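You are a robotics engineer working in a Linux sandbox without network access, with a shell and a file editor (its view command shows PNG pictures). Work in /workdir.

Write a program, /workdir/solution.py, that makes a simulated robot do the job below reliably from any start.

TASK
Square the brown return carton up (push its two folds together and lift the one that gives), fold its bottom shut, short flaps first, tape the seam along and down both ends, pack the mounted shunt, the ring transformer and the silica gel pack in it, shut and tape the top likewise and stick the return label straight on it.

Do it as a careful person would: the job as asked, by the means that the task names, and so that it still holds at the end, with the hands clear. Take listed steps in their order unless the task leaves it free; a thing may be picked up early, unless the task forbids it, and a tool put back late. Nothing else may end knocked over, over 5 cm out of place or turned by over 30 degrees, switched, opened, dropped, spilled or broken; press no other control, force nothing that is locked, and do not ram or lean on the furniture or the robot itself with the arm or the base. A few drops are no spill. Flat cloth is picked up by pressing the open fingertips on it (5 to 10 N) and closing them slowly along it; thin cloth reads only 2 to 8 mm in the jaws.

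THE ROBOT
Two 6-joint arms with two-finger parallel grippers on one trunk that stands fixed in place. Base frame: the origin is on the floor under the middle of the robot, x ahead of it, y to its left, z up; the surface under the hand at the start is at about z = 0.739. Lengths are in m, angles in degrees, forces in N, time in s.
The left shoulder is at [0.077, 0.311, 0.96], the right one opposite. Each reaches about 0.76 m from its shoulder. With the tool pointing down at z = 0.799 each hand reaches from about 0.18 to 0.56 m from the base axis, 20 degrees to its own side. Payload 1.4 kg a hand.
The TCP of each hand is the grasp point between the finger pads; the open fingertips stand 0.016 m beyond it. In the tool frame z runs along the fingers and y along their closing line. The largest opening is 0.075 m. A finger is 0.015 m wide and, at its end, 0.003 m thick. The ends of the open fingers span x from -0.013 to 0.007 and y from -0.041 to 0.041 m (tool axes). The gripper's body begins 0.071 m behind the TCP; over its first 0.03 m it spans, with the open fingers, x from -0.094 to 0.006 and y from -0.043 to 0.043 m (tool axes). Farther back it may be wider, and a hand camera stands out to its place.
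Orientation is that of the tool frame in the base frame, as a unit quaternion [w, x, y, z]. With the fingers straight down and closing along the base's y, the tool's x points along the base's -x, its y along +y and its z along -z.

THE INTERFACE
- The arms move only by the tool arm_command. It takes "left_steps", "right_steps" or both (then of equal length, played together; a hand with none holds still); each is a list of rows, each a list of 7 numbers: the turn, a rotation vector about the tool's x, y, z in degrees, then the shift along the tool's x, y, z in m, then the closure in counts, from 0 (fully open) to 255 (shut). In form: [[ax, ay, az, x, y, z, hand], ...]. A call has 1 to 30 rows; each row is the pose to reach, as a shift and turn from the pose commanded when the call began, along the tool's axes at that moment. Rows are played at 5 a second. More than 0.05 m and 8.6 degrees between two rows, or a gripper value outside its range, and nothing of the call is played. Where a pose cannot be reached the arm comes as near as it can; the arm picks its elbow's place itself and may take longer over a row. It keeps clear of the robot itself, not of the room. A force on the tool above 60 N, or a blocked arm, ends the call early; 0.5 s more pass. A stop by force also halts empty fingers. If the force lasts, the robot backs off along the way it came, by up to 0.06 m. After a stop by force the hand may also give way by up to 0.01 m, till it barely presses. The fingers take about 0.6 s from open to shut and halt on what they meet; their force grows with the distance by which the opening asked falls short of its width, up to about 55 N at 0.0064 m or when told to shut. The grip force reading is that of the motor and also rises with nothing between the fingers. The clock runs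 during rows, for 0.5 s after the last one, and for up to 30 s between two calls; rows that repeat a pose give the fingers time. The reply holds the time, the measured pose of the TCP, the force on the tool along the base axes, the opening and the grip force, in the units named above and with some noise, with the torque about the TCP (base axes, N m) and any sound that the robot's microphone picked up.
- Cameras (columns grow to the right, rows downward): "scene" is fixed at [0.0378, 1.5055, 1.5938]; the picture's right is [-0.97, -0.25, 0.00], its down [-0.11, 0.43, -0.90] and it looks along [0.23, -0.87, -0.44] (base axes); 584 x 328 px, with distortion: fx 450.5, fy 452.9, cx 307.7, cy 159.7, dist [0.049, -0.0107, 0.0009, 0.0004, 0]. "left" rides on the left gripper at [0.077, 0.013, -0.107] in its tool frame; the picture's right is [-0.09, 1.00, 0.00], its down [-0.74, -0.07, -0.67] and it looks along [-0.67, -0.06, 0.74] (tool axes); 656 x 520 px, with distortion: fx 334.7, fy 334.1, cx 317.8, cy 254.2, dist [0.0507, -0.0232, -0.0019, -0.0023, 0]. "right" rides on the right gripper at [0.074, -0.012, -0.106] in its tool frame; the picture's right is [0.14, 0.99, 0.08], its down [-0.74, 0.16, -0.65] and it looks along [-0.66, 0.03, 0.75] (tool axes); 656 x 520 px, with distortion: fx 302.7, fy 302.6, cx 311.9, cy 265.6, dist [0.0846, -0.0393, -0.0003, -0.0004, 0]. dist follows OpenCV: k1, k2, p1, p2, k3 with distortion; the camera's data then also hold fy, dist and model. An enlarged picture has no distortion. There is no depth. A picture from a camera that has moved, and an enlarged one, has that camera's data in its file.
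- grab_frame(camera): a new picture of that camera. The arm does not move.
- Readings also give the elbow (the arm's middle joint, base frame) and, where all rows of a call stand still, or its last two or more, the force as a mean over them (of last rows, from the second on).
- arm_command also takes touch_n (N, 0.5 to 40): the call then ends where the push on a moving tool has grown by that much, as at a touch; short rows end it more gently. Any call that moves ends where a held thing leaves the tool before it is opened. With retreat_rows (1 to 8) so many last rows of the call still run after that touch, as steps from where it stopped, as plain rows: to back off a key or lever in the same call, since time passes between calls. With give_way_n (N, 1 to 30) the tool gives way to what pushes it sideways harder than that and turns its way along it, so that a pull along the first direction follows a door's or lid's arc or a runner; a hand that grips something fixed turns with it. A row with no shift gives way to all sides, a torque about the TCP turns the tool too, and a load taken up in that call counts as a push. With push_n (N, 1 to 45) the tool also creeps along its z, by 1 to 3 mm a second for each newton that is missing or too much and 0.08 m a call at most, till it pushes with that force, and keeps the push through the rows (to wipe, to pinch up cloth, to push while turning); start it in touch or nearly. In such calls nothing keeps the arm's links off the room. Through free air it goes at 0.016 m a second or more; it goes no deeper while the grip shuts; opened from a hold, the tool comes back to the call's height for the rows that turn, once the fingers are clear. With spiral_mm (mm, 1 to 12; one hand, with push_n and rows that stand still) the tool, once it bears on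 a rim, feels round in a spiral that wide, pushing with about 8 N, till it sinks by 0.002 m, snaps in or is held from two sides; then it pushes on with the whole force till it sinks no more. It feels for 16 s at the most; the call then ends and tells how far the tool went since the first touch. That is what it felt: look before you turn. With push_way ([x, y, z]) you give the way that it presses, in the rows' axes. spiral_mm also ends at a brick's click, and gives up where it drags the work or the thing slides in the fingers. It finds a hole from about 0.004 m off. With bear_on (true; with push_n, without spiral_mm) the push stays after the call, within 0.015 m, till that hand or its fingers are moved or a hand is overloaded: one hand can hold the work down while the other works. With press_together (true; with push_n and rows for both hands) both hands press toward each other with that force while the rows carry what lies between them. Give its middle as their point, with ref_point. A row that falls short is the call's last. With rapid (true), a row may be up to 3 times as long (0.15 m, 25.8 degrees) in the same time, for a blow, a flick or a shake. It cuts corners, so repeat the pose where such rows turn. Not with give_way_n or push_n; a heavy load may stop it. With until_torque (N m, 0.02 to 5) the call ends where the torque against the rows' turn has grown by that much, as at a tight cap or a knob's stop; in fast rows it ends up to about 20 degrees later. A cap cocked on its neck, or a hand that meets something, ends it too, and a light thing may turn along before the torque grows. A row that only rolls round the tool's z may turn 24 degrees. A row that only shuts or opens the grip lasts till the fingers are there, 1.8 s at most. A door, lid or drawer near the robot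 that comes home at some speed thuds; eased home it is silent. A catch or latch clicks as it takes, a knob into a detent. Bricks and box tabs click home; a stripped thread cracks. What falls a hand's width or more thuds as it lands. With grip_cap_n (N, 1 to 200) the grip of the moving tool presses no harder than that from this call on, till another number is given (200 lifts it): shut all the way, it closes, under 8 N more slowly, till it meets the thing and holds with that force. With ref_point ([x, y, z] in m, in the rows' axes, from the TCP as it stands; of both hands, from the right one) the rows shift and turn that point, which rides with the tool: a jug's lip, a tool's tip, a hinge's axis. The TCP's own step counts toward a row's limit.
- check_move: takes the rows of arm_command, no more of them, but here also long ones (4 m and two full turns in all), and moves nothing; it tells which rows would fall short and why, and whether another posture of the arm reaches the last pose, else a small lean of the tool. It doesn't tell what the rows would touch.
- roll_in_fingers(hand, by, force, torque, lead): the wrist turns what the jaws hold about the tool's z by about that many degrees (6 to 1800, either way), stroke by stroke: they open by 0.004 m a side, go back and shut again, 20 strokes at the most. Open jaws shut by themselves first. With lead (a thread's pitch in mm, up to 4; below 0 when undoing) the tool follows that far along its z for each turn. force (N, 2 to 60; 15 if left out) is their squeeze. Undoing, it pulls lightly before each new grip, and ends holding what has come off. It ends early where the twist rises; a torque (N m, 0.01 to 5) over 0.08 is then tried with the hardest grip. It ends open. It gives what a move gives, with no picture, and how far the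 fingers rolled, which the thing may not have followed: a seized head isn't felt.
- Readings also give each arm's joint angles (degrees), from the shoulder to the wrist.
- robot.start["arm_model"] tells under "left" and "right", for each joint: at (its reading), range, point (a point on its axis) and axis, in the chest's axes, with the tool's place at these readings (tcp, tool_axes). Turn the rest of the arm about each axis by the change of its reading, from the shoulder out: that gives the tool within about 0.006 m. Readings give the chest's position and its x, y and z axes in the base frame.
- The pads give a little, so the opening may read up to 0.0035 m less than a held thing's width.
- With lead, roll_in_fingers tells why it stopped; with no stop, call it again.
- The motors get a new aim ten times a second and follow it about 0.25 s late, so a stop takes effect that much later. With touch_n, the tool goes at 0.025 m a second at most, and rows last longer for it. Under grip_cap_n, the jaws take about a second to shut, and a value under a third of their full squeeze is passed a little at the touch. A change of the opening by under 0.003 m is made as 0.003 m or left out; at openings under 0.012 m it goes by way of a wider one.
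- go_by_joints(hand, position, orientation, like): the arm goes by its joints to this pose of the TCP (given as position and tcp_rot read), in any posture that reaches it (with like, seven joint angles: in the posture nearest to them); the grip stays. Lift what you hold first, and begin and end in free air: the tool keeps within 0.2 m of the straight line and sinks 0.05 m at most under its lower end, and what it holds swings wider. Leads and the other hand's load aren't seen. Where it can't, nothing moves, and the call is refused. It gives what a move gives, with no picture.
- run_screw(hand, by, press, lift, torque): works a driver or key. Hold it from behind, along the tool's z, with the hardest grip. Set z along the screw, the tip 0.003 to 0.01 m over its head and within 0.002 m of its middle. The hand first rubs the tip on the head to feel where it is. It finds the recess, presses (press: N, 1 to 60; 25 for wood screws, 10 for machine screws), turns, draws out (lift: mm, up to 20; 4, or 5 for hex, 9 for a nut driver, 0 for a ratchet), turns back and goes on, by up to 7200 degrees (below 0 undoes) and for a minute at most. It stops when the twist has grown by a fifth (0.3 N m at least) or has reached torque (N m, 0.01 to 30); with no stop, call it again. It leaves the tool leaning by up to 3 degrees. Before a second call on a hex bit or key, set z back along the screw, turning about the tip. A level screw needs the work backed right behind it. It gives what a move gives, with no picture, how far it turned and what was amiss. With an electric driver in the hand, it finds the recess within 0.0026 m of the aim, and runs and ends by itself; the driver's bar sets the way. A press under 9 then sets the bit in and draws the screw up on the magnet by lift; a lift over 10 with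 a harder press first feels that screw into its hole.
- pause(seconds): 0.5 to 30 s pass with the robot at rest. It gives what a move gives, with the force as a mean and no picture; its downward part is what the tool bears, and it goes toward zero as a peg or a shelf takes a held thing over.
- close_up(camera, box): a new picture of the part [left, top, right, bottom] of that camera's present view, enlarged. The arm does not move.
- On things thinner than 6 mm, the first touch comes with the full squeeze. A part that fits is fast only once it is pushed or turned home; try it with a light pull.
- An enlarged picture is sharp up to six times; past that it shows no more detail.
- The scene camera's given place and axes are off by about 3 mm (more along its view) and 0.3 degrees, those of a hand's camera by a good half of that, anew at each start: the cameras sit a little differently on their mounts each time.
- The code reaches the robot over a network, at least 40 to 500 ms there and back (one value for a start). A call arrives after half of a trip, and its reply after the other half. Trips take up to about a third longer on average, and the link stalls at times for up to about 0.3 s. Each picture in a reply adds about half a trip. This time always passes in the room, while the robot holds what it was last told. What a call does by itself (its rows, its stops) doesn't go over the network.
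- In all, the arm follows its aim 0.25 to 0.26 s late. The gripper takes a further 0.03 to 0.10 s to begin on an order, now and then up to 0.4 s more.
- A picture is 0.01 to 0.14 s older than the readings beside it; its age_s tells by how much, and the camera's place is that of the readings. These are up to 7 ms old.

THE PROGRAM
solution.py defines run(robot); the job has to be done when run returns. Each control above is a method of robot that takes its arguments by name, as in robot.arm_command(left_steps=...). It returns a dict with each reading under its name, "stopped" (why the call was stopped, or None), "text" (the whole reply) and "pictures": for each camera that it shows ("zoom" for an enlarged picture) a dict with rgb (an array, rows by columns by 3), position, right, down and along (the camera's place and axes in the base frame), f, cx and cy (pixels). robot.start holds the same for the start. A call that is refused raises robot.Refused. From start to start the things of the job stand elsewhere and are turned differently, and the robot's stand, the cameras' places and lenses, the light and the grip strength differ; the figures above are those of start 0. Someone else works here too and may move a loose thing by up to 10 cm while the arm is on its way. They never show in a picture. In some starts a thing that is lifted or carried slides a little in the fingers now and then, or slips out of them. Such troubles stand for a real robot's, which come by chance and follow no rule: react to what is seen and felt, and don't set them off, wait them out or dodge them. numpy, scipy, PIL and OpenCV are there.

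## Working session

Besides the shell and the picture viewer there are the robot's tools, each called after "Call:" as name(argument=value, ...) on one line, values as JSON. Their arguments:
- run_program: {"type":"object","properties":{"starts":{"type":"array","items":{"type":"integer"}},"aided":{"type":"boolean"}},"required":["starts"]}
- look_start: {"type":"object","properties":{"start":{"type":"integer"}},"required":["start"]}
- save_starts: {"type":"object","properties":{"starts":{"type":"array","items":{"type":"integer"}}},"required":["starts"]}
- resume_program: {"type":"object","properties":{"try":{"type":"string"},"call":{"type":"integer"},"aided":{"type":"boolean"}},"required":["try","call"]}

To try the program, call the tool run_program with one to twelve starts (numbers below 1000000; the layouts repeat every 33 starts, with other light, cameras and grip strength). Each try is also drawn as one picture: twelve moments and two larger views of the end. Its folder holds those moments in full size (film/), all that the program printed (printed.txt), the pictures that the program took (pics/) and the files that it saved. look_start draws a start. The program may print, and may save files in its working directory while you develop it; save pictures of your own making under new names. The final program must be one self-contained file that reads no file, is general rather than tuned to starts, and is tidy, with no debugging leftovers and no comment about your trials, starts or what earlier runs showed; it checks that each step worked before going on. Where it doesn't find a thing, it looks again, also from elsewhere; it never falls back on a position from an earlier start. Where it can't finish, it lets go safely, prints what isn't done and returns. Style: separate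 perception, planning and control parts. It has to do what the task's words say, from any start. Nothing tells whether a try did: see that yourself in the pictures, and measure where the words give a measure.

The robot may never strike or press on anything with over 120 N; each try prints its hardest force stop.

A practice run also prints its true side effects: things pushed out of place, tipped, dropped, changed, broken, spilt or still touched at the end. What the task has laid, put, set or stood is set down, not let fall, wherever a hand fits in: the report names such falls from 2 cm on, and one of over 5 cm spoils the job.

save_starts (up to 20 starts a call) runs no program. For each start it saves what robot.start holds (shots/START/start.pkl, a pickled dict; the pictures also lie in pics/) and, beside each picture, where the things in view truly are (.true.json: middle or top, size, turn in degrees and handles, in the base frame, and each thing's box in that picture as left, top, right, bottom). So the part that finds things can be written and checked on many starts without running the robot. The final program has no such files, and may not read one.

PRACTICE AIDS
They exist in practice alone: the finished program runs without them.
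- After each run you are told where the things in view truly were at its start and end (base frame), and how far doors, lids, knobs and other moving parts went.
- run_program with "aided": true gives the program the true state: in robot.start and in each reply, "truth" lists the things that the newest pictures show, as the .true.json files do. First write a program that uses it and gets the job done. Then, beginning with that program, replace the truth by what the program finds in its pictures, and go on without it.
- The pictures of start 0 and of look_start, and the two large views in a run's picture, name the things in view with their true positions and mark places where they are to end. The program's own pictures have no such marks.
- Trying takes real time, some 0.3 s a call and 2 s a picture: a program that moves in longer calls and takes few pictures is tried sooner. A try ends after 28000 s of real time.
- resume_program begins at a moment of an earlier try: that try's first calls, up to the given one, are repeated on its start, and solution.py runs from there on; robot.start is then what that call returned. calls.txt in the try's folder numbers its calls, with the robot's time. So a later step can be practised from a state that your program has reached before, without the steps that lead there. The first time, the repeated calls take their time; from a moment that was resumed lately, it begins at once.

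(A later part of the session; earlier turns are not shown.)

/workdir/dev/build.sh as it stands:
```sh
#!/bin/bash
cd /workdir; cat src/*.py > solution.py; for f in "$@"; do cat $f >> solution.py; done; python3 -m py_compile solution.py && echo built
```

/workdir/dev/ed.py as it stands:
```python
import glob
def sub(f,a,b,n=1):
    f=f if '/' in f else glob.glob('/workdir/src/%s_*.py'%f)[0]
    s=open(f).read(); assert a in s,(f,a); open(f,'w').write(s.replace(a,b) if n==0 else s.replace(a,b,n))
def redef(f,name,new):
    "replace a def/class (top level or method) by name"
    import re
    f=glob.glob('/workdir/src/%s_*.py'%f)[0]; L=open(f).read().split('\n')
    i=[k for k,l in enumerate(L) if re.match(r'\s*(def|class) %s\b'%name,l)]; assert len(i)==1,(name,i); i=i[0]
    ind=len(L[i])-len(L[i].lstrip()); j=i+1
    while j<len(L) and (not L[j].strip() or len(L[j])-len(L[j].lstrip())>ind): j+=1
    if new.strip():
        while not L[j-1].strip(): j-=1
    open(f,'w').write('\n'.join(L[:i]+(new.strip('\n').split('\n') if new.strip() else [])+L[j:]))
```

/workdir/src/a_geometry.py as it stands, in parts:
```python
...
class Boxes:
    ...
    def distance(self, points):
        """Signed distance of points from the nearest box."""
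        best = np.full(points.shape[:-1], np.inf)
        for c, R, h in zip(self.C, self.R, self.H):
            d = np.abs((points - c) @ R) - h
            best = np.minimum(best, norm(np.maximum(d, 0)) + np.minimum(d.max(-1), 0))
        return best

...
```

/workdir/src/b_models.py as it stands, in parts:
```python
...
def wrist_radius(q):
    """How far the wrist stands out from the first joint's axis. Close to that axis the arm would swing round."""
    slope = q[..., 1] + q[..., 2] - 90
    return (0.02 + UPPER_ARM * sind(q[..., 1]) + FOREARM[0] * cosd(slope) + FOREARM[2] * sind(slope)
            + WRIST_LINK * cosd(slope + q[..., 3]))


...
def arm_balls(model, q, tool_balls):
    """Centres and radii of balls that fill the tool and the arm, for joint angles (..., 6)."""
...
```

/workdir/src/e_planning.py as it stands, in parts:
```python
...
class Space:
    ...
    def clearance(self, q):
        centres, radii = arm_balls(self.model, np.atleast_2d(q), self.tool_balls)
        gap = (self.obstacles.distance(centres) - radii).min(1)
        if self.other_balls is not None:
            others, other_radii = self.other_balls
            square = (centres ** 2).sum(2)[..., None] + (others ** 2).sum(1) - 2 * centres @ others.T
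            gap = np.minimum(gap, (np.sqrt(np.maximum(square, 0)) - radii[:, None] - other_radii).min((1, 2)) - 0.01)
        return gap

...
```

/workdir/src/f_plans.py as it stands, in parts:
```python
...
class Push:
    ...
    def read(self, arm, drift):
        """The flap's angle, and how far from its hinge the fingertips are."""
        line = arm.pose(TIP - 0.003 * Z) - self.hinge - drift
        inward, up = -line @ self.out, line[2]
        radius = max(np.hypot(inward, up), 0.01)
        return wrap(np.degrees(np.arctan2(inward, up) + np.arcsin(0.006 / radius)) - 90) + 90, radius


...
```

```bash
cd /workdir && cat src/g_control.py
```

```text
# ======================================================================== control: soft arms in true coordinates

JOINT_BIAS = np.array([0, .1, .14, 0, 0, 0])
SHUT, SLOW_SQUEEZE = 255, 8


def friction_band(q):
    """Degrees by which each joint trails its command; friction grows with the weight that a joint bears."""
    reach = 0.26 * (sind(q[1]) + cosd(q[1] + q[2] - 104)) + 0.1 * sind(q[1] + q[2] + q[3])
    return np.array([.34, .55 + 1.4 * abs(reach), .74, .5 + .7 * abs(sind(q[1] + q[2] + q[3])), .68, .6])


def closure(opening):
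    return int(np.clip(round(255 * (1 - opening / FULL_OPENING)), 0, 255))


class Arm:
    """One arm's state: its readings, the pose it was told, and the true pose and force that this aims at."""

    def __init__(self, hand, model, reply):
        self.hand, self.model = hand, model
        self.read(reply)
        self.told, self.aim, self.grip = read_pose(reply, hand), self.q, closure(self.opening)
        self.force, self.spring, self.shortfalls = np.zeros(3), np.zeros(6), []
        self.bearing, self.adrift, self.idle, self.squeeze = False, True, True, 200
        self.carry()

    def carry(self, balls=np.zeros((0, 4)), weight=0.0, middle=np.zeros(3), point=np.zeros(3)):
        """Note what the hand holds: its shape, weight and middle, and the point that it works with (tool frame)."""
        self.load_balls, self.weight, self.middle, self.point = balls, weight, middle, point

    def halt(self, told):
        """A stop of either arm takes the tension out of both."""
        self.told, self.aim, self.force, self.spring, self.adrift = told, self.q, np.zeros(3), np.zeros(6), True

    def read(self, reply):
        self.reading, self.opening = read_pose(reply, self.hand), reply[self.hand + '_grip_width']
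        self.q = inverse(self.hand, self.reading.p, self.reading.R)

    @property
    def pose(self):
        return self.model.tool(self.q)

    @property
    def goal(self):
        return self.model.tool(self.aim)

    def told_joints(self):
        return inverse(self.hand, self.told.p, self.told.R)

    def tool_balls(self):
        return np.vstack([gripper_balls(self.opening), self.load_balls])

    def balls(self):
        centres, radii = arm_balls(self.model, self.q[None], self.tool_balls())
        return centres[0], radii

    def keep_out(self):
        """Balls round the arm where it is and where it was told to be: the robot keeps the other arm off these."""
        centres, radii = self.balls()
        told, told_radii = arm_balls(self.model.as_read(), self.told_joints(), np.zeros((0, 4)))
        return np.vstack([centres, told]), np.concatenate([radii, told_radii])

    def twist(self, q, force, point):
        """How far the joints' springs are wound up by a force at a point of the tool."""
        p, R, points, axes = self.model.chain(q)
        torque = (np.cross((p + R @ point)[..., None, :] - points, force[..., None, :]) * axes).sum(-1)
        return np.degrees(torque / JOINT_STIFFNESS)

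    def sample(self, steps, counts):
        """Joint angles, closures and forces of the rows that lead through these steps."""
        poses, grips, forces, pose, grip, force = [], [], [], self.goal, self.grip, self.force
        for step, count in zip(steps, counts):
            grip = grip if step.grip is None else step.grip
            new_force = force if step.force is None else np.asarray(step.force, float)
            for share in np.arange(1, count + 1) / count:
                poses.append(pose.towards(step.pose, share))
                grips.append(grip)
                forces.append(force + share * (new_force - force))
            pose, force = step.pose, new_force
        q = self.model.joints(poses)
        if np.any((q < JOINT_LOW - 3) | (q > JOINT_HIGH + 3)):
            raise Failure('a pose is out of the %s arm\'s reach' % self.hand)
        return q, grips, np.array(forces)

    def lead(self, q, forces):
        """Joint angles to ask for, so that the arm gets to q against its friction and exerts these forces."""
        springs = self.twist(q, forces, self.point) + self.twist(q, self.weight * Z, self.middle)
        at = self.aim if self.bearing else self.q
        slack = np.clip(self.told_joints() - self.spring - at + JOINT_BIAS, -friction_band(at), friction_band(at))
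        asked = []
        for target in q:
            moves = np.abs(target - at) > 0.12
            slack = np.where(moves, friction_band(target) * np.sign(target - at), 0.75 * slack)
            at = np.where(moves, target, at)
            asked.append(at + slack - JOINT_BIAS)
        return np.clip(asked + springs, JOINT_LOW + 1, JOINT_HIGH - 1), springs


class Control:
    """Moves the arms and takes pictures."""

    def __init__(self, robot):
        self.robot, self.calibration = robot, Calibration(robot.start)
        self.arms = {h: Arm(h, self.calibration.arms[h], robot.start) for h in HANDS}
        self.hues, self.sounds = {}, ''

    def __getitem__(self, hand):
        return self.arms[hand]

    def _take(self, reply):
        for arm in self.arms.values():
            arm.read(reply)
        self.sounds += str(reply.get('heard', ''))
        return reply

    def _rows(self, asked, grips):
        """Tool poses for these joint angles, with more rows put in where a step would be too long."""
        rows, last = {h: [] for h in asked}, {h: self[h].told for h in asked}
        poses = {h: [Pose(p, R) for p, R in zip(*forward(h, q)[:2])] for h, q in asked.items()}
        for k in range(len(next(iter(asked.values())))):
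            parts = 1 + int(max(max(norm(poses[h][k].p - last[h].p) / 0.048, last[h].angle_to(poses[h][k]) / 8.3)
                                for h in asked))
            for h in asked:
                rows[h] += [(last[h].towards(poses[h][k], (j + 1) / parts), grips[h][k], k) for j in range(parts)]
                last[h] = poses[h][k]
        return rows

    def _play(self, plans, hold=1):
        """Play rows of (joint angles, closures, forces) for one or both hands."""
        asked, springs, grips = {}, {}, {}
        for h, (q, grip, force) in plans.items():
            asked[h], springs[h] = self[h].lead(q, force)
            grips[h] = grip
        rows = {h: r + r[-1:] * hold for h, r in self._rows(asked, grips).items()}
        for first in range(0, len(next(iter(rows.values()))), 30):
            part = {h: r[first:first + 30] for h, r in rows.items()}
            steps = {h + '_steps': [[*map(float, turn_vector(self[h].told.R.T @ pose.R)),
                                     *map(float, self[h].told.local(pose.p)), int(grip)] for pose, grip, _ in r]
                     for h, r in part.items()}
            before = {h: arm.reading for h, arm in self.arms.items()}
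            reply = self._take(self.robot.arm_command(**steps))
            short = re.search(r'(\w+) hand out of reach\D*(\d+)', reply['text'])
            for h, r in part.items():
                arm, last = self[h], r[int(short.group(2)) - 1 if short else -1]
                arm.told, arm.grip, k = self._stop_place(arm, r, reply) if reply['stopped'] else last
                arm.aim, arm.force, arm.spring = plans[h][0][k], plans[h][2][k], springs[h][k]
            if reply['stopped']:
                for h, arm in self.arms.items():
                    arm.halt(arm.told if h in part else before[h])
                raise Failure('a move was stopped: ' + reply['stopped'])
            if short:
                arm = self[short.group(1)]
                arm.adrift, arm.shortfalls = True, arm.shortfalls + [arm.aim]
                raise Failure('the %s arm fell short' % arm.hand)

    @staticmethod
    def _stop_place(arm, rows, reply):
        """After a stop the robot keeps the point of the rows' line that is nearest to where the tool is."""
        found = re.search(r'row (\d+)', reply['stopped'])
        played = rows[:int(found.group(1))] if found else rows
        if 'the measured one' in reply['stopped']:
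            return (read_pose(reply, arm.hand), *played[-1][1:])
        at, options = read_pose(reply, arm.hand).p, []
        for before, (pose, grip, k) in zip([arm.told] + [row[0] for row in played], played):
            line = pose.p - before.p
            share = np.clip((at - before.p) @ line / (line @ line + 1e-12), 0, 1)
            options.append((before.towards(pose, share), grip, k))
        return min(options[::-1], key=lambda option: norm(option[0].p - at))

    def move(self, ways, pace=0.015, hold=1):
        """Move in straight lines, `pace` metres a row. `ways` gives each hand equally many poses or steps."""
        ways = {h: [s if isinstance(s, Step) else Step(s) for s in way] for h, way in ways.items()}
        counts = []
        for h, way in ways.items():
            poses = [self[h].goal] + [s.pose for s in way]
            forces = list(itertools.accumulate([s.force for s in way], lambda a, b: a if b is None else b,
                                               initial=self[h].force))
            counts.append([max(norm(b.p - a.p) / pace, a.angle_to(b) / min(6, 300 * pace),
                               norm(np.subtract(g, f)) / 2, 1)
                           for a, b, f, g in zip(poses, poses[1:], forces, forces[1:])])
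        counts = np.ceil(np.max(counts, 0) - 1e-6).astype(int)
        self._play({h: self[h].sample(way, counts) for h, way in ways.items()}, hold)

    def go(self, hand, *way, **options):
        self.move({hand: way}, **options)

    def settle(self, hand, pose=None, within=0.0015, tries=3):
        """Go to a pose in free air and correct what is left."""
        pose = pose or self[hand].goal
        for _ in range(tries):
            if norm(self[hand].pose.p - pose.p) < within and norm(self[hand].goal.p - pose.p) < within:
                break
            self.go(hand, pose, pace=0.006)

    def weigh(self, hand):
        """Correct the weight of what a hand has lifted by how far the arm sags."""
        arm = self[hand]
        per_newton = arm.model.tool(arm.q + arm.twist(arm.q, Z, arm.middle)).p[2] - arm.pose.p[2]
        sag = arm.goal.p[2] - arm.pose.p[2]
        if sag > 0.005:
            arm.weight += min(sag / per_newton, 8)
            self.go(hand, arm.goal)

    def follow(self, hand, way):
        """Go along a way given by joint angles."""
        rows = []
        for a, b in zip(way, way[1:]):
            line = forward(hand, np.linspace(a, b, 9))
            length = norm(np.diff(line[0], axis=0)).sum()
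            count = int(max(length / 0.036, norm(b - a) / 7.5)) + 1
            rows += list(np.linspace(a, b, count + 1)[1:])
        before = rows[-2] if len(rows) > 1 else way[0]
        rows[-1:] = [before + share * (rows[-1] - before) for share in (0.55, 0.87, 1)]
        arm = self[hand]
        arm.bearing = False
        self.anchor(hand)
        self._play({hand: (np.array(rows), [arm.grip] * len(rows), np.tile(arm.force, (len(rows), 1)))})
        arm.adrift |= norm(arm.pose.p - arm.goal.p) > 0.015
        self.anchor(hand)

    def anchor(self, hand):
        """Make the commanded pose exactly known again, in free air. Where the robot refuses, it is left for later."""
        arm = self[hand]
        if arm.adrift:
            x, y, z, w = (float(c) for c in Rotation.from_matrix(arm.told.R).as_quat())
            with contextlib.suppress(self.robot.Refused):
                self._take(self.robot.go_by_joints(hand=hand, position=arm.told.p.tolist(), orientation=[w, x, y, z]))
                arm.adrift = False

    def grip(self, hand, value, squeeze=200):
        """Set the closure, and the most newtons that the fingers may press with. Gives their opening."""
        arm = self[hand]
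        if (value, squeeze) != (arm.grip, arm.squeeze):
            options = {} if squeeze == arm.squeeze else {'grip_cap_n': squeeze}
            arm.grip, arm.squeeze = value, squeeze
            reply = self._take(self.robot.arm_command(**{hand + '_steps': [[0.0] * 6 + [int(value)]] * 3}, **options))
            if 'out of reach' in reply['text']:
                arm.halt(read_pose(reply, hand))
            before = np.inf
            while squeeze < SLOW_SQUEEZE and arm.opening < before - 0.0005:
                before = arm.opening
                self.pause()
        return arm.opening

    def pause(self, seconds=0.5):
        self._take(self.robot.pause(seconds=seconds))

    def look(self, hand):
        """A new picture from a hand's camera, with the robot's own parts marked as hidden."""
        arm, picture = self[hand], self.robot.grab_frame(camera=hand)['pictures'][hand]
        tool = camera_pose(picture) * arm.model.mount.inverse()
        joints = inverse(hand, tool.p, tool.R)
        view = View(hand, picture, self.calibration.camera(hand, joints), joints)
        for hull in gripper_hulls(arm.opening):
            view.hide(arm.model.tool(joints)(hull))
        view.hide_balls(*self[OTHER[hand]].balls())
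        view.balance(*self.hues.get(hand, ()))
        return view
```

```bash
cd /workdir && python3 - <<'E'
exec(open('dev/ed.py').read())
sub('e', """        centres, radii = arm_balls(self.model, np.atleast_2d(q), self.tool_balls)
        gap = (self.obstacles.distance(centres) - radii).min(1)
""", """        centres, radii = arm_balls(self.model, np.atleast_2d(q), self.tool_balls)
        gap = np.minimum((self.obstacles.distance(centres) - radii).min(1), wrist_radius(q) - 0.05)
""")
E
grep -n "clearance(" src/*.py; python3 dev/unused.py; cat src/h_workcell.py
```

```text
src/e_planning.py:14:    def clearance(self, q):
src/e_planning.py:26:        end_gaps = np.minimum(self.clearance(ends) - 0.003, margin)
src/e_planning.py:32:            return np.all(self.clearance(q) >= needed)
src/f_plans.py:152:    return poses[np.argmax(cell.space(hand).clearance(q) + np.minimum(joint_margin(q), 0))]
src/f_plans.py:193:        margins += [joint_margin(q).min(), 1e3 * space.clearance(q).min() - 2]
src/h_workcell.py:48:        margins, gaps = joint_margin(q), np.minimum(self.space(hand, alone=True).clearance(q), 0.04)
src/h_workcell.py:82:        good = good[self.space(hand, alone=other.idle).clearance(q[good]) > 0.04]
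unused ['run']
3210 lines; >120: 0 >130: 0 max 120
[]
['geometry', 'models of the arms and of the carton', 'perception: pictures and edge fitting', 'perception: finding things on the table', "perception: the carton's state", 'planning: clearance and ways', 'planning: the moves of the job', 'control: soft arms in true coordinates', 'control: getting about and looking round', 'control: handling loose things', 'control: working on the carton', 'the job']
# ======================================================================== control: getting about and looking round

UNSEEN = (Boxes.between([.2, -1, 0], [1.2, 1, .8]) + Boxes.between([.68, -1, 0], [1.2, 1, 1.03])
          + Boxes.between([.15, -1, 0], [1.2, -.5, 2]))
REST = np.array([-17.0, -3, 95, 84, 90, -17])


class Workcell:
    """The robot, with what it knows of the things around it."""

    def __init__(self, robot):
        self.bot, self.things, self.carton, self.packed = Control(robot), {}, None, {}
        self.table, self.fixed, self.doubts = 0.74, UNSEEN, []
        self.desk = self.half_width = self.spot = self.lying_spot = None
        self.rng = np.random.default_rng(1)

    def lay_out(self, desk, half_width, leaflet):
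        """Note the table, what stands beside and on it, and the spots where the carton is worked on."""
        self.desk, self.half_width = desk, half_width
        sides = Boxes.between([-.2, -2, -1], [1, -half_width - .01, 2]) + Boxes.between([.3, half_width, -1], [1, 2, 2])
        self.fixed = sides.at(desk) + LEAFLET.at(leaflet)
        edge = desk.p @ desk.R[:, 0] / desk.R[0, 0]
        self.spot, self.lying_spot = (np.array([x + max(0, edge - 0.33), 0, self.table]) for x in (0.43, 0.47))

    def table_box(self):
        return Boxes.between([-1, -2, 0], [2, 2, self.table])

    def off_table(self):
        before, beside = Boxes.between([-1, -2, -1], [0, 2, 1]), Boxes.between([-1, self.half_width, -1], [1, 2, 1])
        return (before + beside).at(self.desk)

    def contents(self):
        return sum(self.packed.values(), Boxes()).at(self.carton.pose)

    def room(self, *ignore):
        parts = {name: thing.boxes() for name, thing in self.things.items() if thing.grip is None}
        parts.update(table=self.table_box(), carton=self.carton.panels if self.carton else Boxes())
        return sum((boxes for name, boxes in parts.items() if name not in ignore), self.fixed)

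    def space(self, hand, alone=False):
        arm = self.bot[hand]
        return Space(arm.model, arm.tool_balls(), self.room(), None if alone else self.bot[OTHER[hand]].keep_out())

    def above(self, hand, pose):
        """A pose straight above this one, the higher the nearer things stand."""
        poses = Pose.row([pose + height * Z for height in (0.07, 0.1, 0.13)])
        q = self.bot[hand].model.joints(poses)
        margins, gaps = joint_margin(q), np.minimum(self.space(hand, alone=True).clearance(q), 0.04)
        return poses[np.where(margins >= min(margins[0], 3), gaps - [0, 0.003, 0.006], -np.inf).argmax()]

    def travel(self, hand, pose):
        goal = self.bot[hand].model.joints([pose])[0]
        if joint_margin(goal) < -6:
            raise Failure('a pose is out of the %s arm\'s reach' % hand)
        self.take_posture(hand, goal)

    def take_posture(self, hand, goal):
        """Go to these joint angles by a free way. The other arm makes room if it is idle."""
        arm, other = self.bot[hand], self.bot[OTHER[hand]]
        arm.idle = False
        line = arm_balls(arm.model, np.linspace(arm.q, goal, 12)[2:], arm.tool_balls())
        if other.idle and ball_gaps(line, other.balls()).min() < 0.06:
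            self.rest(other.hand)
        self.bot.follow(hand, self.space(hand).find_way(arm.q, goal, 0.04 if arm.weight else 0.025))

    def rest(self, *hands):
        for hand in hands:
            if norm(self.bot[hand].aim - REST) > 2:
                self.take_posture(hand, REST)
            self.bot[hand].idle = True

    def outlooks(self, hand, target, distances, lowest, tilts):
        """Joint angles at which this hand's camera has a free view of a point, its lines of sight and their tilts."""
        model, other = self.bot[hand].model, self.bot[OTHER[hand]]
        limits = np.transpose([(0, 360), (lowest, 90), distances, (0, 360), tilts])
        around, up, far, spin, tilt = self.rng.uniform(*limits, (5000, 5)).T
        toward = rot(Z, around) @ rot(Y, -up)
        lines = far[:, None] * toward[..., 0]
        cameras = Pose(target + lines, toward @ frame(-X, x=Y) @ rot(Z, spin) @ rot(X, -tilt))
        q = model.joints(cameras * model.mount.inverse())
        good = np.flatnonzero(joint_margin(q) > 6)
        good = good[self.space(hand, alone=other.idle).clearance(q[good]) > 0.04]
        if self.carton and norm((target - self.carton.middle)[:2]) > 0.15:
            on_the_way = target + np.linspace(0.2 * lines[good], lines[good], 12)
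            good = good[self.carton.panels.distance(on_the_way).min(0) > 0.04]
        if not len(good):
            raise Failure('the %s camera cannot get a view' % hand)
        return q[good], lines[good], tilt[good]

    def watch(self, hand, target, distance, way=Z):
        """A picture of a point, taken as nearly as is handy from this distance and direction."""
        arm = self.bot[hand]
        q, lines, tilt = self.outlooks(hand, target, (0.85 * distance, 1.3 * distance), 25, (14, 25))
        fitness = unit(lines) @ unit(way) - np.abs(norm(lines) - distance) + tilt / 150 - norm(q - arm.q) / 1500
        self.take_posture(hand, q[fitness.argmax()])
        arm.idle = True
        return self.bot.look(hand)

    def find_flat(self):
        """Look for the flat carton, from one side after the other."""
        near = np.array([0.45, 0.03, self.table])
        for hand, way in itertools.product(HANDS, (Z, Z - 0.5 * X, Z + 0.5 * Y)):
            self.rest(OTHER[hand])
            view = self.watch(hand, near, 0.47, way)
            pose = find_flat_carton(view, self.table, near)
            if pose is not None:
                self.carton = Carton(pose)
                return
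            card = view.on_plane(np.argwhere(view.card * view.free > 0.8)[::9, ::-1], self.table)
            card = card[norm(card - near) < 0.35]
            near = np.median(card, 0) if len(card) > 200 else near
        raise Failure('the carton was not found')

    def calibrate(self, count=7):
        """Find the arms' and cameras' errors from pictures of the flat carton in many postures, and give those."""
        calibration, views = self.bot.calibration, []
        calibration.sightings = []
        for hand in HANDS:
            self.rest(OTHER[hand])
            views.append(self.watch(hand, self.carton.middle, 0.47))
            self.bot.hues[hand] = views[-1].grey, views[-1].tint
            postures = self.outlooks(hand, self.carton.middle, (0.3, 0.4), 35, (12, 18))[0]
            for q in varied_postures(postures, self.bot[hand].q, count, 4):
                self.take_posture(hand, q)
                views.append(self.bot.look(hand))
                if calibration.sight(views[-1], self.carton.pose):
                    self.carton = Carton(calibration.solve(self.carton.pose))
                if calibration.count(hand) == count:
                    break
            if calibration.count(hand) < count - 1:
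                raise Failure('the pictures of the flat carton disagree')
        self.table = self.carton.pose.p[2] - CARD / 2
        for view in views:
            view.pose = calibration.camera(view.camera, view.joints)
        return views

    def survey(self):
        """Find the carton, the robot's own errors, the table and all loose things."""
        for hand in HANDS:
            self.bot.anchor(hand)
            self.bot.grip(hand, SHUT)
        self.things, self.carton, self.bot.hues, self.fixed = {}, None, {}, UNSEEN
        self.find_flat()
        views = self.calibrate()
        for hand in ('right', 'left'):
            views += [self.watch(hand, self.carton.middle * [0, 1, 1] + [x, y * SIDE[hand], 0], 0.42)
                      for x, y in ((0.58, 0.3), (0.46, 0.45))]
            self.rest(hand)
        desk, half_width = self.see_table(views)
        self.lay_out(desk, half_width, find_leaflet(views, desk))
        for name in (GUN, LABEL) + GOODS:
            self.things[name] = self.search(name, views)

    def see_table(self, views):
        """The table's frame and half width, with more pictures of its left end as long as no side edge shows."""
        for y in (0.55, 0.62, 0.68, 0.6):
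            desk, half_width, shown = find_table(views, np.array([*self.carton.middle[:2], self.table]))
            if shown > 0.17:
                return desk, half_width
            views.append(self.watch('left', np.array([0.48, y, self.table]), 0.42))
        raise Failure('the edges of the table were not found')

    def past_carton(self, view):
        view.hide(self.carton.panels.corners().reshape(-1, 3))
        return view

    def taken(self, name):
        """Where a thing cannot lie."""
        return self.room(name, 'table') + self.off_table()

    def search(self, name, views, hint=None):
        """Find a thing on its side of the table, with more pictures from elsewhere as long as it doesn't show.

        It counts as found in a picture that is aimed at it."""
        hand, views = BUILDS[name].hand, list(views)
        middle, taken = self.desk([0.25, 0.33 * SIDE[hand], 0]), self.taken(name)
        hint = hint or find_lying(name, views, self.table, middle, 0.36, taken)
        spots = itertools.cycle(((0, 0), (0.18, -0.2), (0.15, 0.12), (-0.1, 0.12), (-0.1, -0.2), (0.1, -0.1)))
        for _ in range(9):
            near = hint.pose.p if hint else middle + np.append(next(spots), 0) * [1, SIDE[hand], 0]
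            views.append(self.past_carton(self.watch(hand, near, 0.3 if hint else 0.38)))
            seen = find_lying(name, views[-1:], self.table, near, 0.05 if hint else 0.25, taken)
            if seen and hint:
                return seen
            hint = seen or (None if hint else find_lying(name, views, self.table, middle, 0.36, taken))
        raise Failure('the %s was not found' % name)

    def see(self, thing):
        """Find a thing anew."""
        view = self.past_carton(self.watch(thing.hand, thing.pose.p, 0.32))
        seen = find_lying(thing.name, [view], self.table, thing.pose.p, 0.14, self.taken(thing.name))
        if seen is None or norm(seen.pose.p - thing.pose.p) > 0.04:
            seen = self.search(thing.name, [view], seen)
        thing.pose, thing.face, thing.lost = seen.pose, seen.face, False

    def neighbours(self, thing):
        return [other for other in self.things.values()
                if other.name not in (thing.name, LABEL) and norm(other.pose.p - thing.pose.p) < 0.22]

    def see_around(self, thing):
        """Find a thing anew, and also those near it, which may have been pushed."""
        self.see(thing)
        for other in self.neighbours(thing):
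            with contextlib.suppress(Failure):
                self.see(other)

    def glance(self, thing):
        """Tell from where the hand is whether a thing still lies in its place, and note that more exactly."""
        sighting = confirm_thing(thing, self.past_carton(self.bot.look(thing.hand)))
        if sighting is None or norm(sighting.pose.p - thing.pose.p) > 0.02 or sighting.pose.angle_to(thing.pose) > 15:
            return False
        thing.pose = sighting.pose
        return True

    def find_inside(self, thing):
        """Tell whether a thing shows on the floor of the open carton, and note where."""
        floor, looks = carton_floor(self), PACKED_SHUNT if thing.name == SHUNT else thing.name
        for x, y in (SLOTS[thing.name], (-0.04, 0), (0.04, 0)):
            view = self.watch(thing.hand, floor([x, y, 0.02]), 0.38, floor.R @ [-x, -y, 0.25])
            sighting = find_thing(looks, [view], floor.p[2], floor.p, 0.1)
            if sighting:
                thing.pose = sighting.pose
                return True
        return False

    def within_walls(self, thing):
        return np.all(np.abs(carton_floor(self).local(thing.pose.p)[:2]) < [LENGTH / 2, WIDTH / 2])

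    def note_packed(self, thing):
        self.packed[thing.name] = self.things.pop(thing.name).boxes().at(self.carton.pose.inverse())

    def carton_view(self, hand):
        target = np.array([*self.carton.middle[:2], self.carton.panels.corners()[..., 2].max() - 0.05])
        return self.watch(hand, target, 0.42, [-0.25, 0.65 * SIDE[hand], 0.72])

    def see_carton(self):
        """Fit the carton's state to new pictures, and give those. It may have slid, or be as one of `doubts`."""
        known = [self.carton] + self.doubts
        for k in range(5):
            views, guesses = [self.carton_view(hand) for hand in HANDS], [self.carton] + self.doubts
            may_topple = k > 0 and self.carton.upper_end is not None and not self.packed
            carton, share = locate_carton(views, guesses + self.carton.toppled(self.table) * may_topple)
            if share > 0.45 and norm((carton.middle - self.carton.middle)[:2]) < 0.09:
                self.carton, self.doubts = carton, []
                return views
            if share > 0.45 or k < 2:
                guesses = [guess.moved(guess.slide(carton.middle, 0.0)) for guess in guesses]
            else:
                guesses = [search_carton(views, guess.moved(guess.slide(self.spot, 0.0)), 0.3, range(-90, 90, 15))
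                           for guess in known]
            self.carton, *self.doubts = [carton] * int(share > 0.45) + guesses
        raise Failure('the carton was not found')

    def expect(self, carton):
        """Look at the carton after work that should have left it in this state."""
        self.carton, self.doubts = carton, [self.carton] + [doubt for doubt in self.doubts if doubt is not carton]
        return self.see_carton()

    def check_carton(self, hand):
        """Make sure from where a hand is that the carton is still in its place."""
        carton, fit = fit_carton([self.bot.look(hand)], self.carton, 0.008, 2.0, 3.0)
        if fit.count > 30 and (fit.share < 0.3 or norm(carton.middle - self.carton.middle) > 0.018):
            raise Failure('the carton has moved')
```

```bash
cd /workdir && cat src/i_handling.py src/k_job.py; cat dev/b.sh dev/all.sh
```

```text
# ======================================================================== control: handling loose things


def load(arm, thing):
    """Note that a hand holds a thing."""
    balls, grip = thing.balls(), thing.grip
    middle = grip.local(balls[:, :3].mean(0))
    arm.carry(np.column_stack([grip.local(balls[:, :3]), balls[:, 3]]), thing.build.weight, middle,
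              grip.local(ROLLER) if thing.name == GUN else middle)


def holds(cell, thing):
    """Tell by the fingers' opening whether a thing is in the hand. If not, it is taken to lie below."""
    arm = cell.bot[thing.hand]
    if (0.7 if thing.face == thing.name else 0.45) * thing.width() < arm.opening < thing.width() + 0.012:
        return True
    if thing.grip is not None:
        pose = arm.pose * thing.grip.inverse()
        thing.pose = Pose([*pose.p[:2], thing.home.p[2]], rot(Z, heading(pose.R[:, 0])))
    thing.grip, thing.lost = None, True
    arm.carry()
    return False


def check_hold(cell, thing):
    if not holds(cell, thing):
        raise Failure('the %s is not in the hand' % thing.name)


def pick(cell, thing, grips, k):
    """Take a thing from the table. Tells whether it still lay where it was expected."""
    bot, hand = cell.bot, thing.hand
    bot.grip(hand, closure(grips.opening))
    cell.travel(hand, thing.pose * grips.taken[k] + 0.07 * Z)
    if not cell.glance(thing):
        before = thing.pose
        cell.see(thing)
        if norm(thing.pose.p - before.p) > 0.012 or thing.pose.angle_to(before) > 8:
            return False
        cell.travel(hand, thing.pose * grips.taken[k] + 0.07 * Z)
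    pose = thing.pose * grips.taken[k]
    bot.go(hand, pose + 0.04 * Z, pose, pace=0.01)
    bot.settle(hand)
    bot.grip(hand, SHUT, thing.build.squeeze)
    check_hold(cell, thing)
    thing.grip = grips.held[k]
    load(bot[hand], thing)
    bot.go(hand, cell.above(hand, pose), pace=0.01)
    check_hold(cell, thing)
    if thing.name in GOODS:
        bot.weigh(hand)
    return True


def set_down(cell, thing, pose, way_out, gap):
    """Lower what a hand holds till it rests, open by a gap and draw back."""
    bot, hand = cell.bot, thing.hand
    check_hold(cell, thing)
    bot.go(hand, pose + 0.003 * Z, pace=0.008)
    bot[hand].carry()
    bot.go(hand, pose)
    bot.grip(hand, closure(bot[hand].opening + gap))
    thing.pose, thing.grip = pose * thing.grip.inverse(), None
    bot.go(hand, *way_out)


def put(cell, thing, place):
    pose = place * thing.grip
    cell.travel(thing.hand, cell.above(thing.hand, pose))
    set_down(cell, thing, pose, [pose + 0.07 * Z], 0.025)


def pull(cell, thing, hook, force=4.0):
    """Press on a thing and draw it within reach. Tells whether it came along.

    The hand is braced for as much drag as there turns out to be, so that this doesn't tilt it off its pad."""
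    bot, hand, before = cell.bot, thing.hand, thing.pose
    way, opening = plan_pull(cell, thing, force, hook)
    bot.grip(hand, closure(opening))
    cell.travel(hand, way[0])
    bot.settle(hand)
    bot.settle(hand, way[1], 0.003)
    thing.lost, drag = True, 0.35 * force * unit(way[2].p - way[1].p)
    bot.go(hand, Step(way[1], force=-force * Z), Step(way[1], force=drag - force * Z), pace=0.008)
    for _ in range(4):
        bot.go(hand, Step(way[2], force=drag - force * Z), pace=0.008)
        lag = (way[2].p - bot[hand].pose.p) * [1, 1, 0]
        if norm(lag) < 0.007:
            break
        drag = drag + 110 * lag
        drag /= max(1, norm(drag) / force)
    bot.go(hand, Step(way[2] - lag, force=-force * Z), Step(way[2] - lag, force=0 * Z), way[3], pace=0.008)
    thing.pose = before + 0.8 * (way[2].p - lag - way[1].p) * [1, 1, 0]
    cell.see_around(thing)
    return norm(thing.pose.p - before.p) > 0.025


def make_room(cell, thing, zone):
    """Move a neighbour that bars the access to a thing. Tells whether there was one that could be moved."""
    for other in cell.neighbours(thing):
        grips = Grips(other)
        now = grip_scores(cell, other, grips)
        if in_zone(other, access(thing)) and np.isfinite(now.max()):
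            try:
                k, place = plan_parking(cell, other, grips, now, upright_scores(grips), zone + access(thing))
            except Failure:
                continue
            if pick(cell, other, grips, k):
                put(cell, other, place)
            return True
    return False


def make_ready(cell, thing, grips, wanted, zone=Boxes()):
    """Bring a thing to lie outside a zone and so that one of the wanted grips can take it. Gives that grip."""
    checked = hook = False
    for _ in range(10):
        now = grip_scores(cell, thing, grips)
        if np.isfinite((now + wanted).max()) and not in_zone(thing, zone):
            return (now + wanted).argmax()
        if np.isfinite(now.max()):
            k, place = plan_parking(cell, thing, grips, now, wanted, zone)
            if pick(cell, thing, grips, k):
                put(cell, thing, place)
        elif not checked:
            cell.see_around(thing)
            checked = True
        elif not (make_room(cell, thing, zone) or pull(cell, thing, hook)):
            hook = not hook
    raise Failure('the %s cannot be brought within reach' % thing.name)


def fetch(cell, thing, grips, wanted):
    """Take a thing with one of the wanted grips, and give that."""
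    for _ in range(3):
        k = make_ready(cell, thing, grips, wanted)
        if pick(cell, thing, grips, k):
            return k
    raise Failure('the %s does not stay in its place' % thing.name)


def clear_zone(cell, zone):
    """Move the goods and the gun out of a zone."""
    for thing in sorted(cell.things.values(), key=lambda t: norm(t.pose.p - arm_base(t.hand))):
        if thing.name != LABEL and in_zone(thing, zone):
            grips = Grips(thing)
            make_ready(cell, thing, grips, upright_scores(grips), zone)


def let_go(cell):
    """Stop pressing, draw both hands back as far as they can go, and put down what they hold."""
    bot = cell.bot
    bot.pause(1.0)
    held = [thing for thing in cell.things.values() if thing.grip is not None and holds(cell, thing)]
    busy = [arm for arm in bot.arms.values() if not arm.idle]
    for arm in busy:
        arm.bearing, arm.aim = False, np.clip(arm.q, JOINT_LOW + 4, JOINT_HIGH - 4)
    if busy:
        with contextlib.suppress(Failure):
            bot.move({arm.hand: [Step(arm.goal, force=0 * Z)] for arm in busy})
    for arm in busy:
        if all(thing.hand != arm.hand for thing in held):
            arm.carry()
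            bot.grip(arm.hand, min(arm.grip, closure(arm.opening + 0.025)))
        with contextlib.suppress(Failure):
            bot.go(arm.hand, Step(plan_retreat(cell, arm.hand), force=0 * Z))
        arm.idle = True
    for thing in held:
        put(cell, thing, plan_putting(cell, thing))
        bot[thing.hand].idle = True


def find_lost(cell, thing):
    """Find a thing again. Goods in the carton stay there, as do those that were lost over it and show nowhere else."""
    packing = thing.name in GOODS and cell.carton.upper_end == TOP
    try:
        if not (packing and cell.find_inside(thing)):
            cell.see_around(thing)
    except Failure:
        if not (packing and cell.within_walls(thing)):
            raise
    if packing and thing.lost:
        cell.note_packed(thing)


def look_anew(cell):
    """Find the carton and what has been lost."""
    if cell.things:
        cell.see_carton()
    for thing in [thing for thing in cell.things.values() if thing.lost]:
        find_lost(cell, thing)


# ======================================================================== the job


def pack(cell, name):
    if name in cell.packed:
        return
    bot, thing, hand = cell.bot, cell.things[name], BUILDS[name].hand
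    set_up(cell, TOP, PACKING)
    grips = Grips(thing)
    scores, poses = plan_packing(cell, thing, grips)
    pose = poses[fetch(cell, thing, grips, np.where(scores > scores.max() - 1.2, 2 * scores, -np.inf))]
    way = plan_descent(cell, hand, pose, thing.width() + 0.01)
    cell.travel(hand, way[0])
    cell.check_carton(hand)
    check_hold(cell, thing)
    bot.go(hand, *way[1:-1], pace=0.01)
    set_down(cell, thing, pose, way[-2::-1], 0.01)
    thing.lost = True
    cell.see_carton()
    if not cell.find_inside(thing):
        print('The %s was set down in the carton, but is not seen clearly there.' % name)
    cell.note_packed(thing)


def lay_label(cell):
    bot, label, hand = cell.bot, cell.things[LABEL], BUILDS[LABEL].hand
    bot[hand].carry()
    cell.see(label)
    plan = LabelPlan(cell, label)
    before, at, above = plan.peeling()
    bot.grip(hand, closure(plan.OPENING))
    cell.travel(hand, before)
    bot.settle(hand)
    bot.settle(hand, at)
    bot.go(hand, *(Step(plan.closing(w - 0.01), grip=closure(w)) for w in (0.038, 0.026, 0.014)), pace=0.002)
    if bot.grip(hand, SHUT) > 0.003:
        bot.grip(hand, closure(plan.OPENING))
        bot.go(hand, before, pace=0.006)
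        raise Failure('the fingers took more than the label')
    bot.go(hand, above, pace=0.006)
    cell.rest(OTHER[hand])
    way = plan.laying()
    bot[hand].carry(plan.balls())
    cell.travel(hand, way[0])
    bot[hand].carry()
    bot.settle(hand)
    bot.go(hand, *way[1:], pace=0.006)
    parting = [Step(plan.parting(*stage), grip=closure(stage[3])) for stage in plan.PARTING]
    bot.go(hand, *parting[:-1], pace=0.006, hold=3)
    bot.go(hand, parting[-1], pace=0.006)
    cell.see_carton()


def find_label(cell):
    """Where the label lies on the carton, or None."""
    top = seam_of(cell.carton).p
    for hand in HANDS * 2:
        sighting = find_thing(STUCK_LABEL, [cell.watch(hand, top, 0.32)], top[2], top, 0.1)
        if sighting and sighting.visible > 0.85:
            return sighting.pose
    return None


def press_label(cell, place, force=4.0):
    for arm in cell.bot.arms.values():
        arm.carry(point=TIP)
    hand, dabs = plan_dabs(cell, place, force)
    cell.rest(OTHER[hand])
    approach(cell, hand, dabs[0], 0)
    for dab in dabs[1:-1]:
        above = dab + 0.012 * Z
        cell.bot.go(hand, above, dab, Step(dab, force=-force * Z), Step(dab, force=0 * Z), above, pace=0.008)
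    cell.bot.go(hand, dabs[-1])
    cell.see_carton()


def stick_label(cell):
    place = find_label(cell)
    if place is None:
        lay_label(cell)
        place = find_label(cell)
    if place is None:
        raise Failure('the label is not on the carton')
    press_label(cell, place)


def clear_gun_place(cell):
    """Slide the carton off the place where the gun was found. Tells whether that is free."""
    def gap():
        gun = cell.things[GUN]
        return cell.carton.panels.distance(gun.home(gun.balls()[:, :3])).min()

    for _ in range(3):
        if gap() < 0.07:
            drag_carton(cell, cell.carton.middle + (0.11 - gap()) * Y, 0.0)
    return gap() > 0.04


def put_gun_back(cell):
    gun = cell.things[GUN]
    if norm(gun.pose.p - gun.home.p) > 0.02 or gun.pose.angle_to(gun.home) > 15:
        if clear_gun_place(cell):
            grips = Grips(gun)
            wanted, places = plan_return(cell, gun, grips)
            put(cell, gun, places[fetch(cell, gun, grips, wanted)])
        else:
            print('The tape gun is left beside the carton, which stands in its place.')
    cell.rest(*HANDS)


STEPS = (('find the things', Workcell.survey),
         ('square the carton up', square_up),
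         ('fold the short bottom flaps', fold_short_flaps, BOTTOM),
         ('fold the long bottom flaps', fold_long_flaps, BOTTOM),
         ('tape the bottom', tape_seam),
         ('turn the carton over', set_up, TOP, PACKING),
         *(('pack the ' + name, pack, name) for name in GOODS),
         ('fold the short top flaps', fold_short_flaps, TOP),
         ('fold the long top flaps', fold_long_flaps, TOP),
         ('tape the top', tape_seam),
         ('stick the label on', stick_label),
         ('put the tape gun back', put_gun_back))


def attempt(cell, name, step, *arguments):
    """Do one step. After a failure let go, look anew and try again. Tells whether it was done."""
    for arm in cell.bot.arms.values():
        arm.shortfalls = []
    for k in range(10):
        try:
            if k:
                let_go(cell)
                look_anew(cell)
            step(cell, *arguments)
            return True
        except Exception as failure:
            print('Trouble while trying to %s: %s.' % (name, failure))
    return False


def run(robot):
    cell = Workcell(robot)
    for k, step in enumerate(STEPS):
        if not attempt(cell, *step):
            attempt(cell, 'let go', let_go)
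            print('Not done: %s.' % ', '.join(name for name, *_ in STEPS[k:]))
            return
    print('The carton is packed, taped and labelled.')
#!/bin/bash
cd /workdir; dev/build.sh dev/hooks.py dev/e1.py >/dev/null && [ -n "$1" ] && OMP_NUM_THREADS=1 OPENBLAS_NUM_THREADS=1 python3 dev/dry.py "$@"; true
#!/bin/bash
# dry run on the given layouts (default all), two at a time; prints only troubles
cd /workdir; dev/b.sh; export OMP_NUM_THREADS=1 OPENBLAS_NUM_THREADS=1
echo ${@:-$(seq 0 32)} | xargs -n1 -P2 sh -c 'python3 dev/dry.py $0 2>&1 | grep -v "^real" | sed "s/Trouble while trying to //; s/robot t //" | uniq | tr "\n" " " | cut -c1-330' | sed 's/^-- //' | sort -n > /tmp/all.txt
grep -E '^[0-9]+ DONE' /tmp/all.txt | sed 's/ DONE /:/' | tr -d '\n'; echo; grep -vE '^[0-9]+ DONE' /tmp/all.txt
```

```bash
cd /workdir && timeout 570 dev/all.sh $(seq 0 19)
```

```text
0:1553 1:1496 2:1520 3:1516 4:1506 5:1683 6:1573 7:1480 8:1584 9:1621 10:1500 11:1516 12:1527 13:1537 14:1590 15:1494 16:1545 17:1482 18:1508 19:1570 
```

```bash
cd /workdir && timeout 570 dev/all.sh $(seq 20 32)
```

```text
20:1588 21:1503 22:1499 23:1566 24:1544 25:1492 26:1604 27:1695 28:1568 29:1533 30:1471 31:1615 32:1546 
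```

```bash
cd /workdir && dev/b.sh && cp -r src bak/src088 && grep -c "" solution.py && tail -30 solution.py
```

```text
3392
            RESUME.get('fix',lambda c:0)(cell); look_anew(cell)
        for k in range(first,min(len(STEPS),STOP_AFTER+1)):
            log('=====',k,STEPS[k][0])
            if not attempt(cell,*STEPS[k]):
                print('FAILED',k,STEPS[k][0]); attempt(cell,'let go',let_go)
                if k not in(6,7,8,12): break
            checkpoint(cell,k+1)
        else: print('DONE')
    except (Exception,TimeLimit) as e:
        print('ERROR',repr(e),[(f.name,f.lineno) for f in traceback.extract_tb(e.__traceback__) if f.name!='w'][1:9])
    print('real %.0f cpu %.0f'%(time.time()-t0,time.process_time())); pickle.dump(spy.log,open('log.pkl','wb'))
def extra(cell): pass
Thing.face=property(lambda s:s.__dict__.get("face",s.name),lambda s,v:s.__dict__.__setitem__("face",v))



LIMIT=4200; STOP_AFTER=int(os.environ.get('STOP',99))
SNAP={'down_the_wall'}
def extra(cell):
    def held(tag):
        def f(r,n,*a,**k):
            for t in cell.things.values():
                if t.grip is not None and not DRY:
                    v=cell.bot.look(t.hand); P=true_thing(cell,t.name,v.n); E=cell.bot[t.hand].pose*t.grip.inverse()
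                    log('HELD',tag,t.name,P and (E.local(P.p)*1e3).round())
        return f
    spy_on(globals(),'hold_shut',lambda *a:cell.bot.look('left')); spy_on(Taping,'cut',held('cut'))
    if not DRY:
        def slid(r,n,v,E): P=true_thing(cell,GUN,v.n); log('SLIDE %.0f'%(r*1e3),P and (E.local(P.p)*1e3).round())
        spy_on(globals(),'gun_slide',slid)
```

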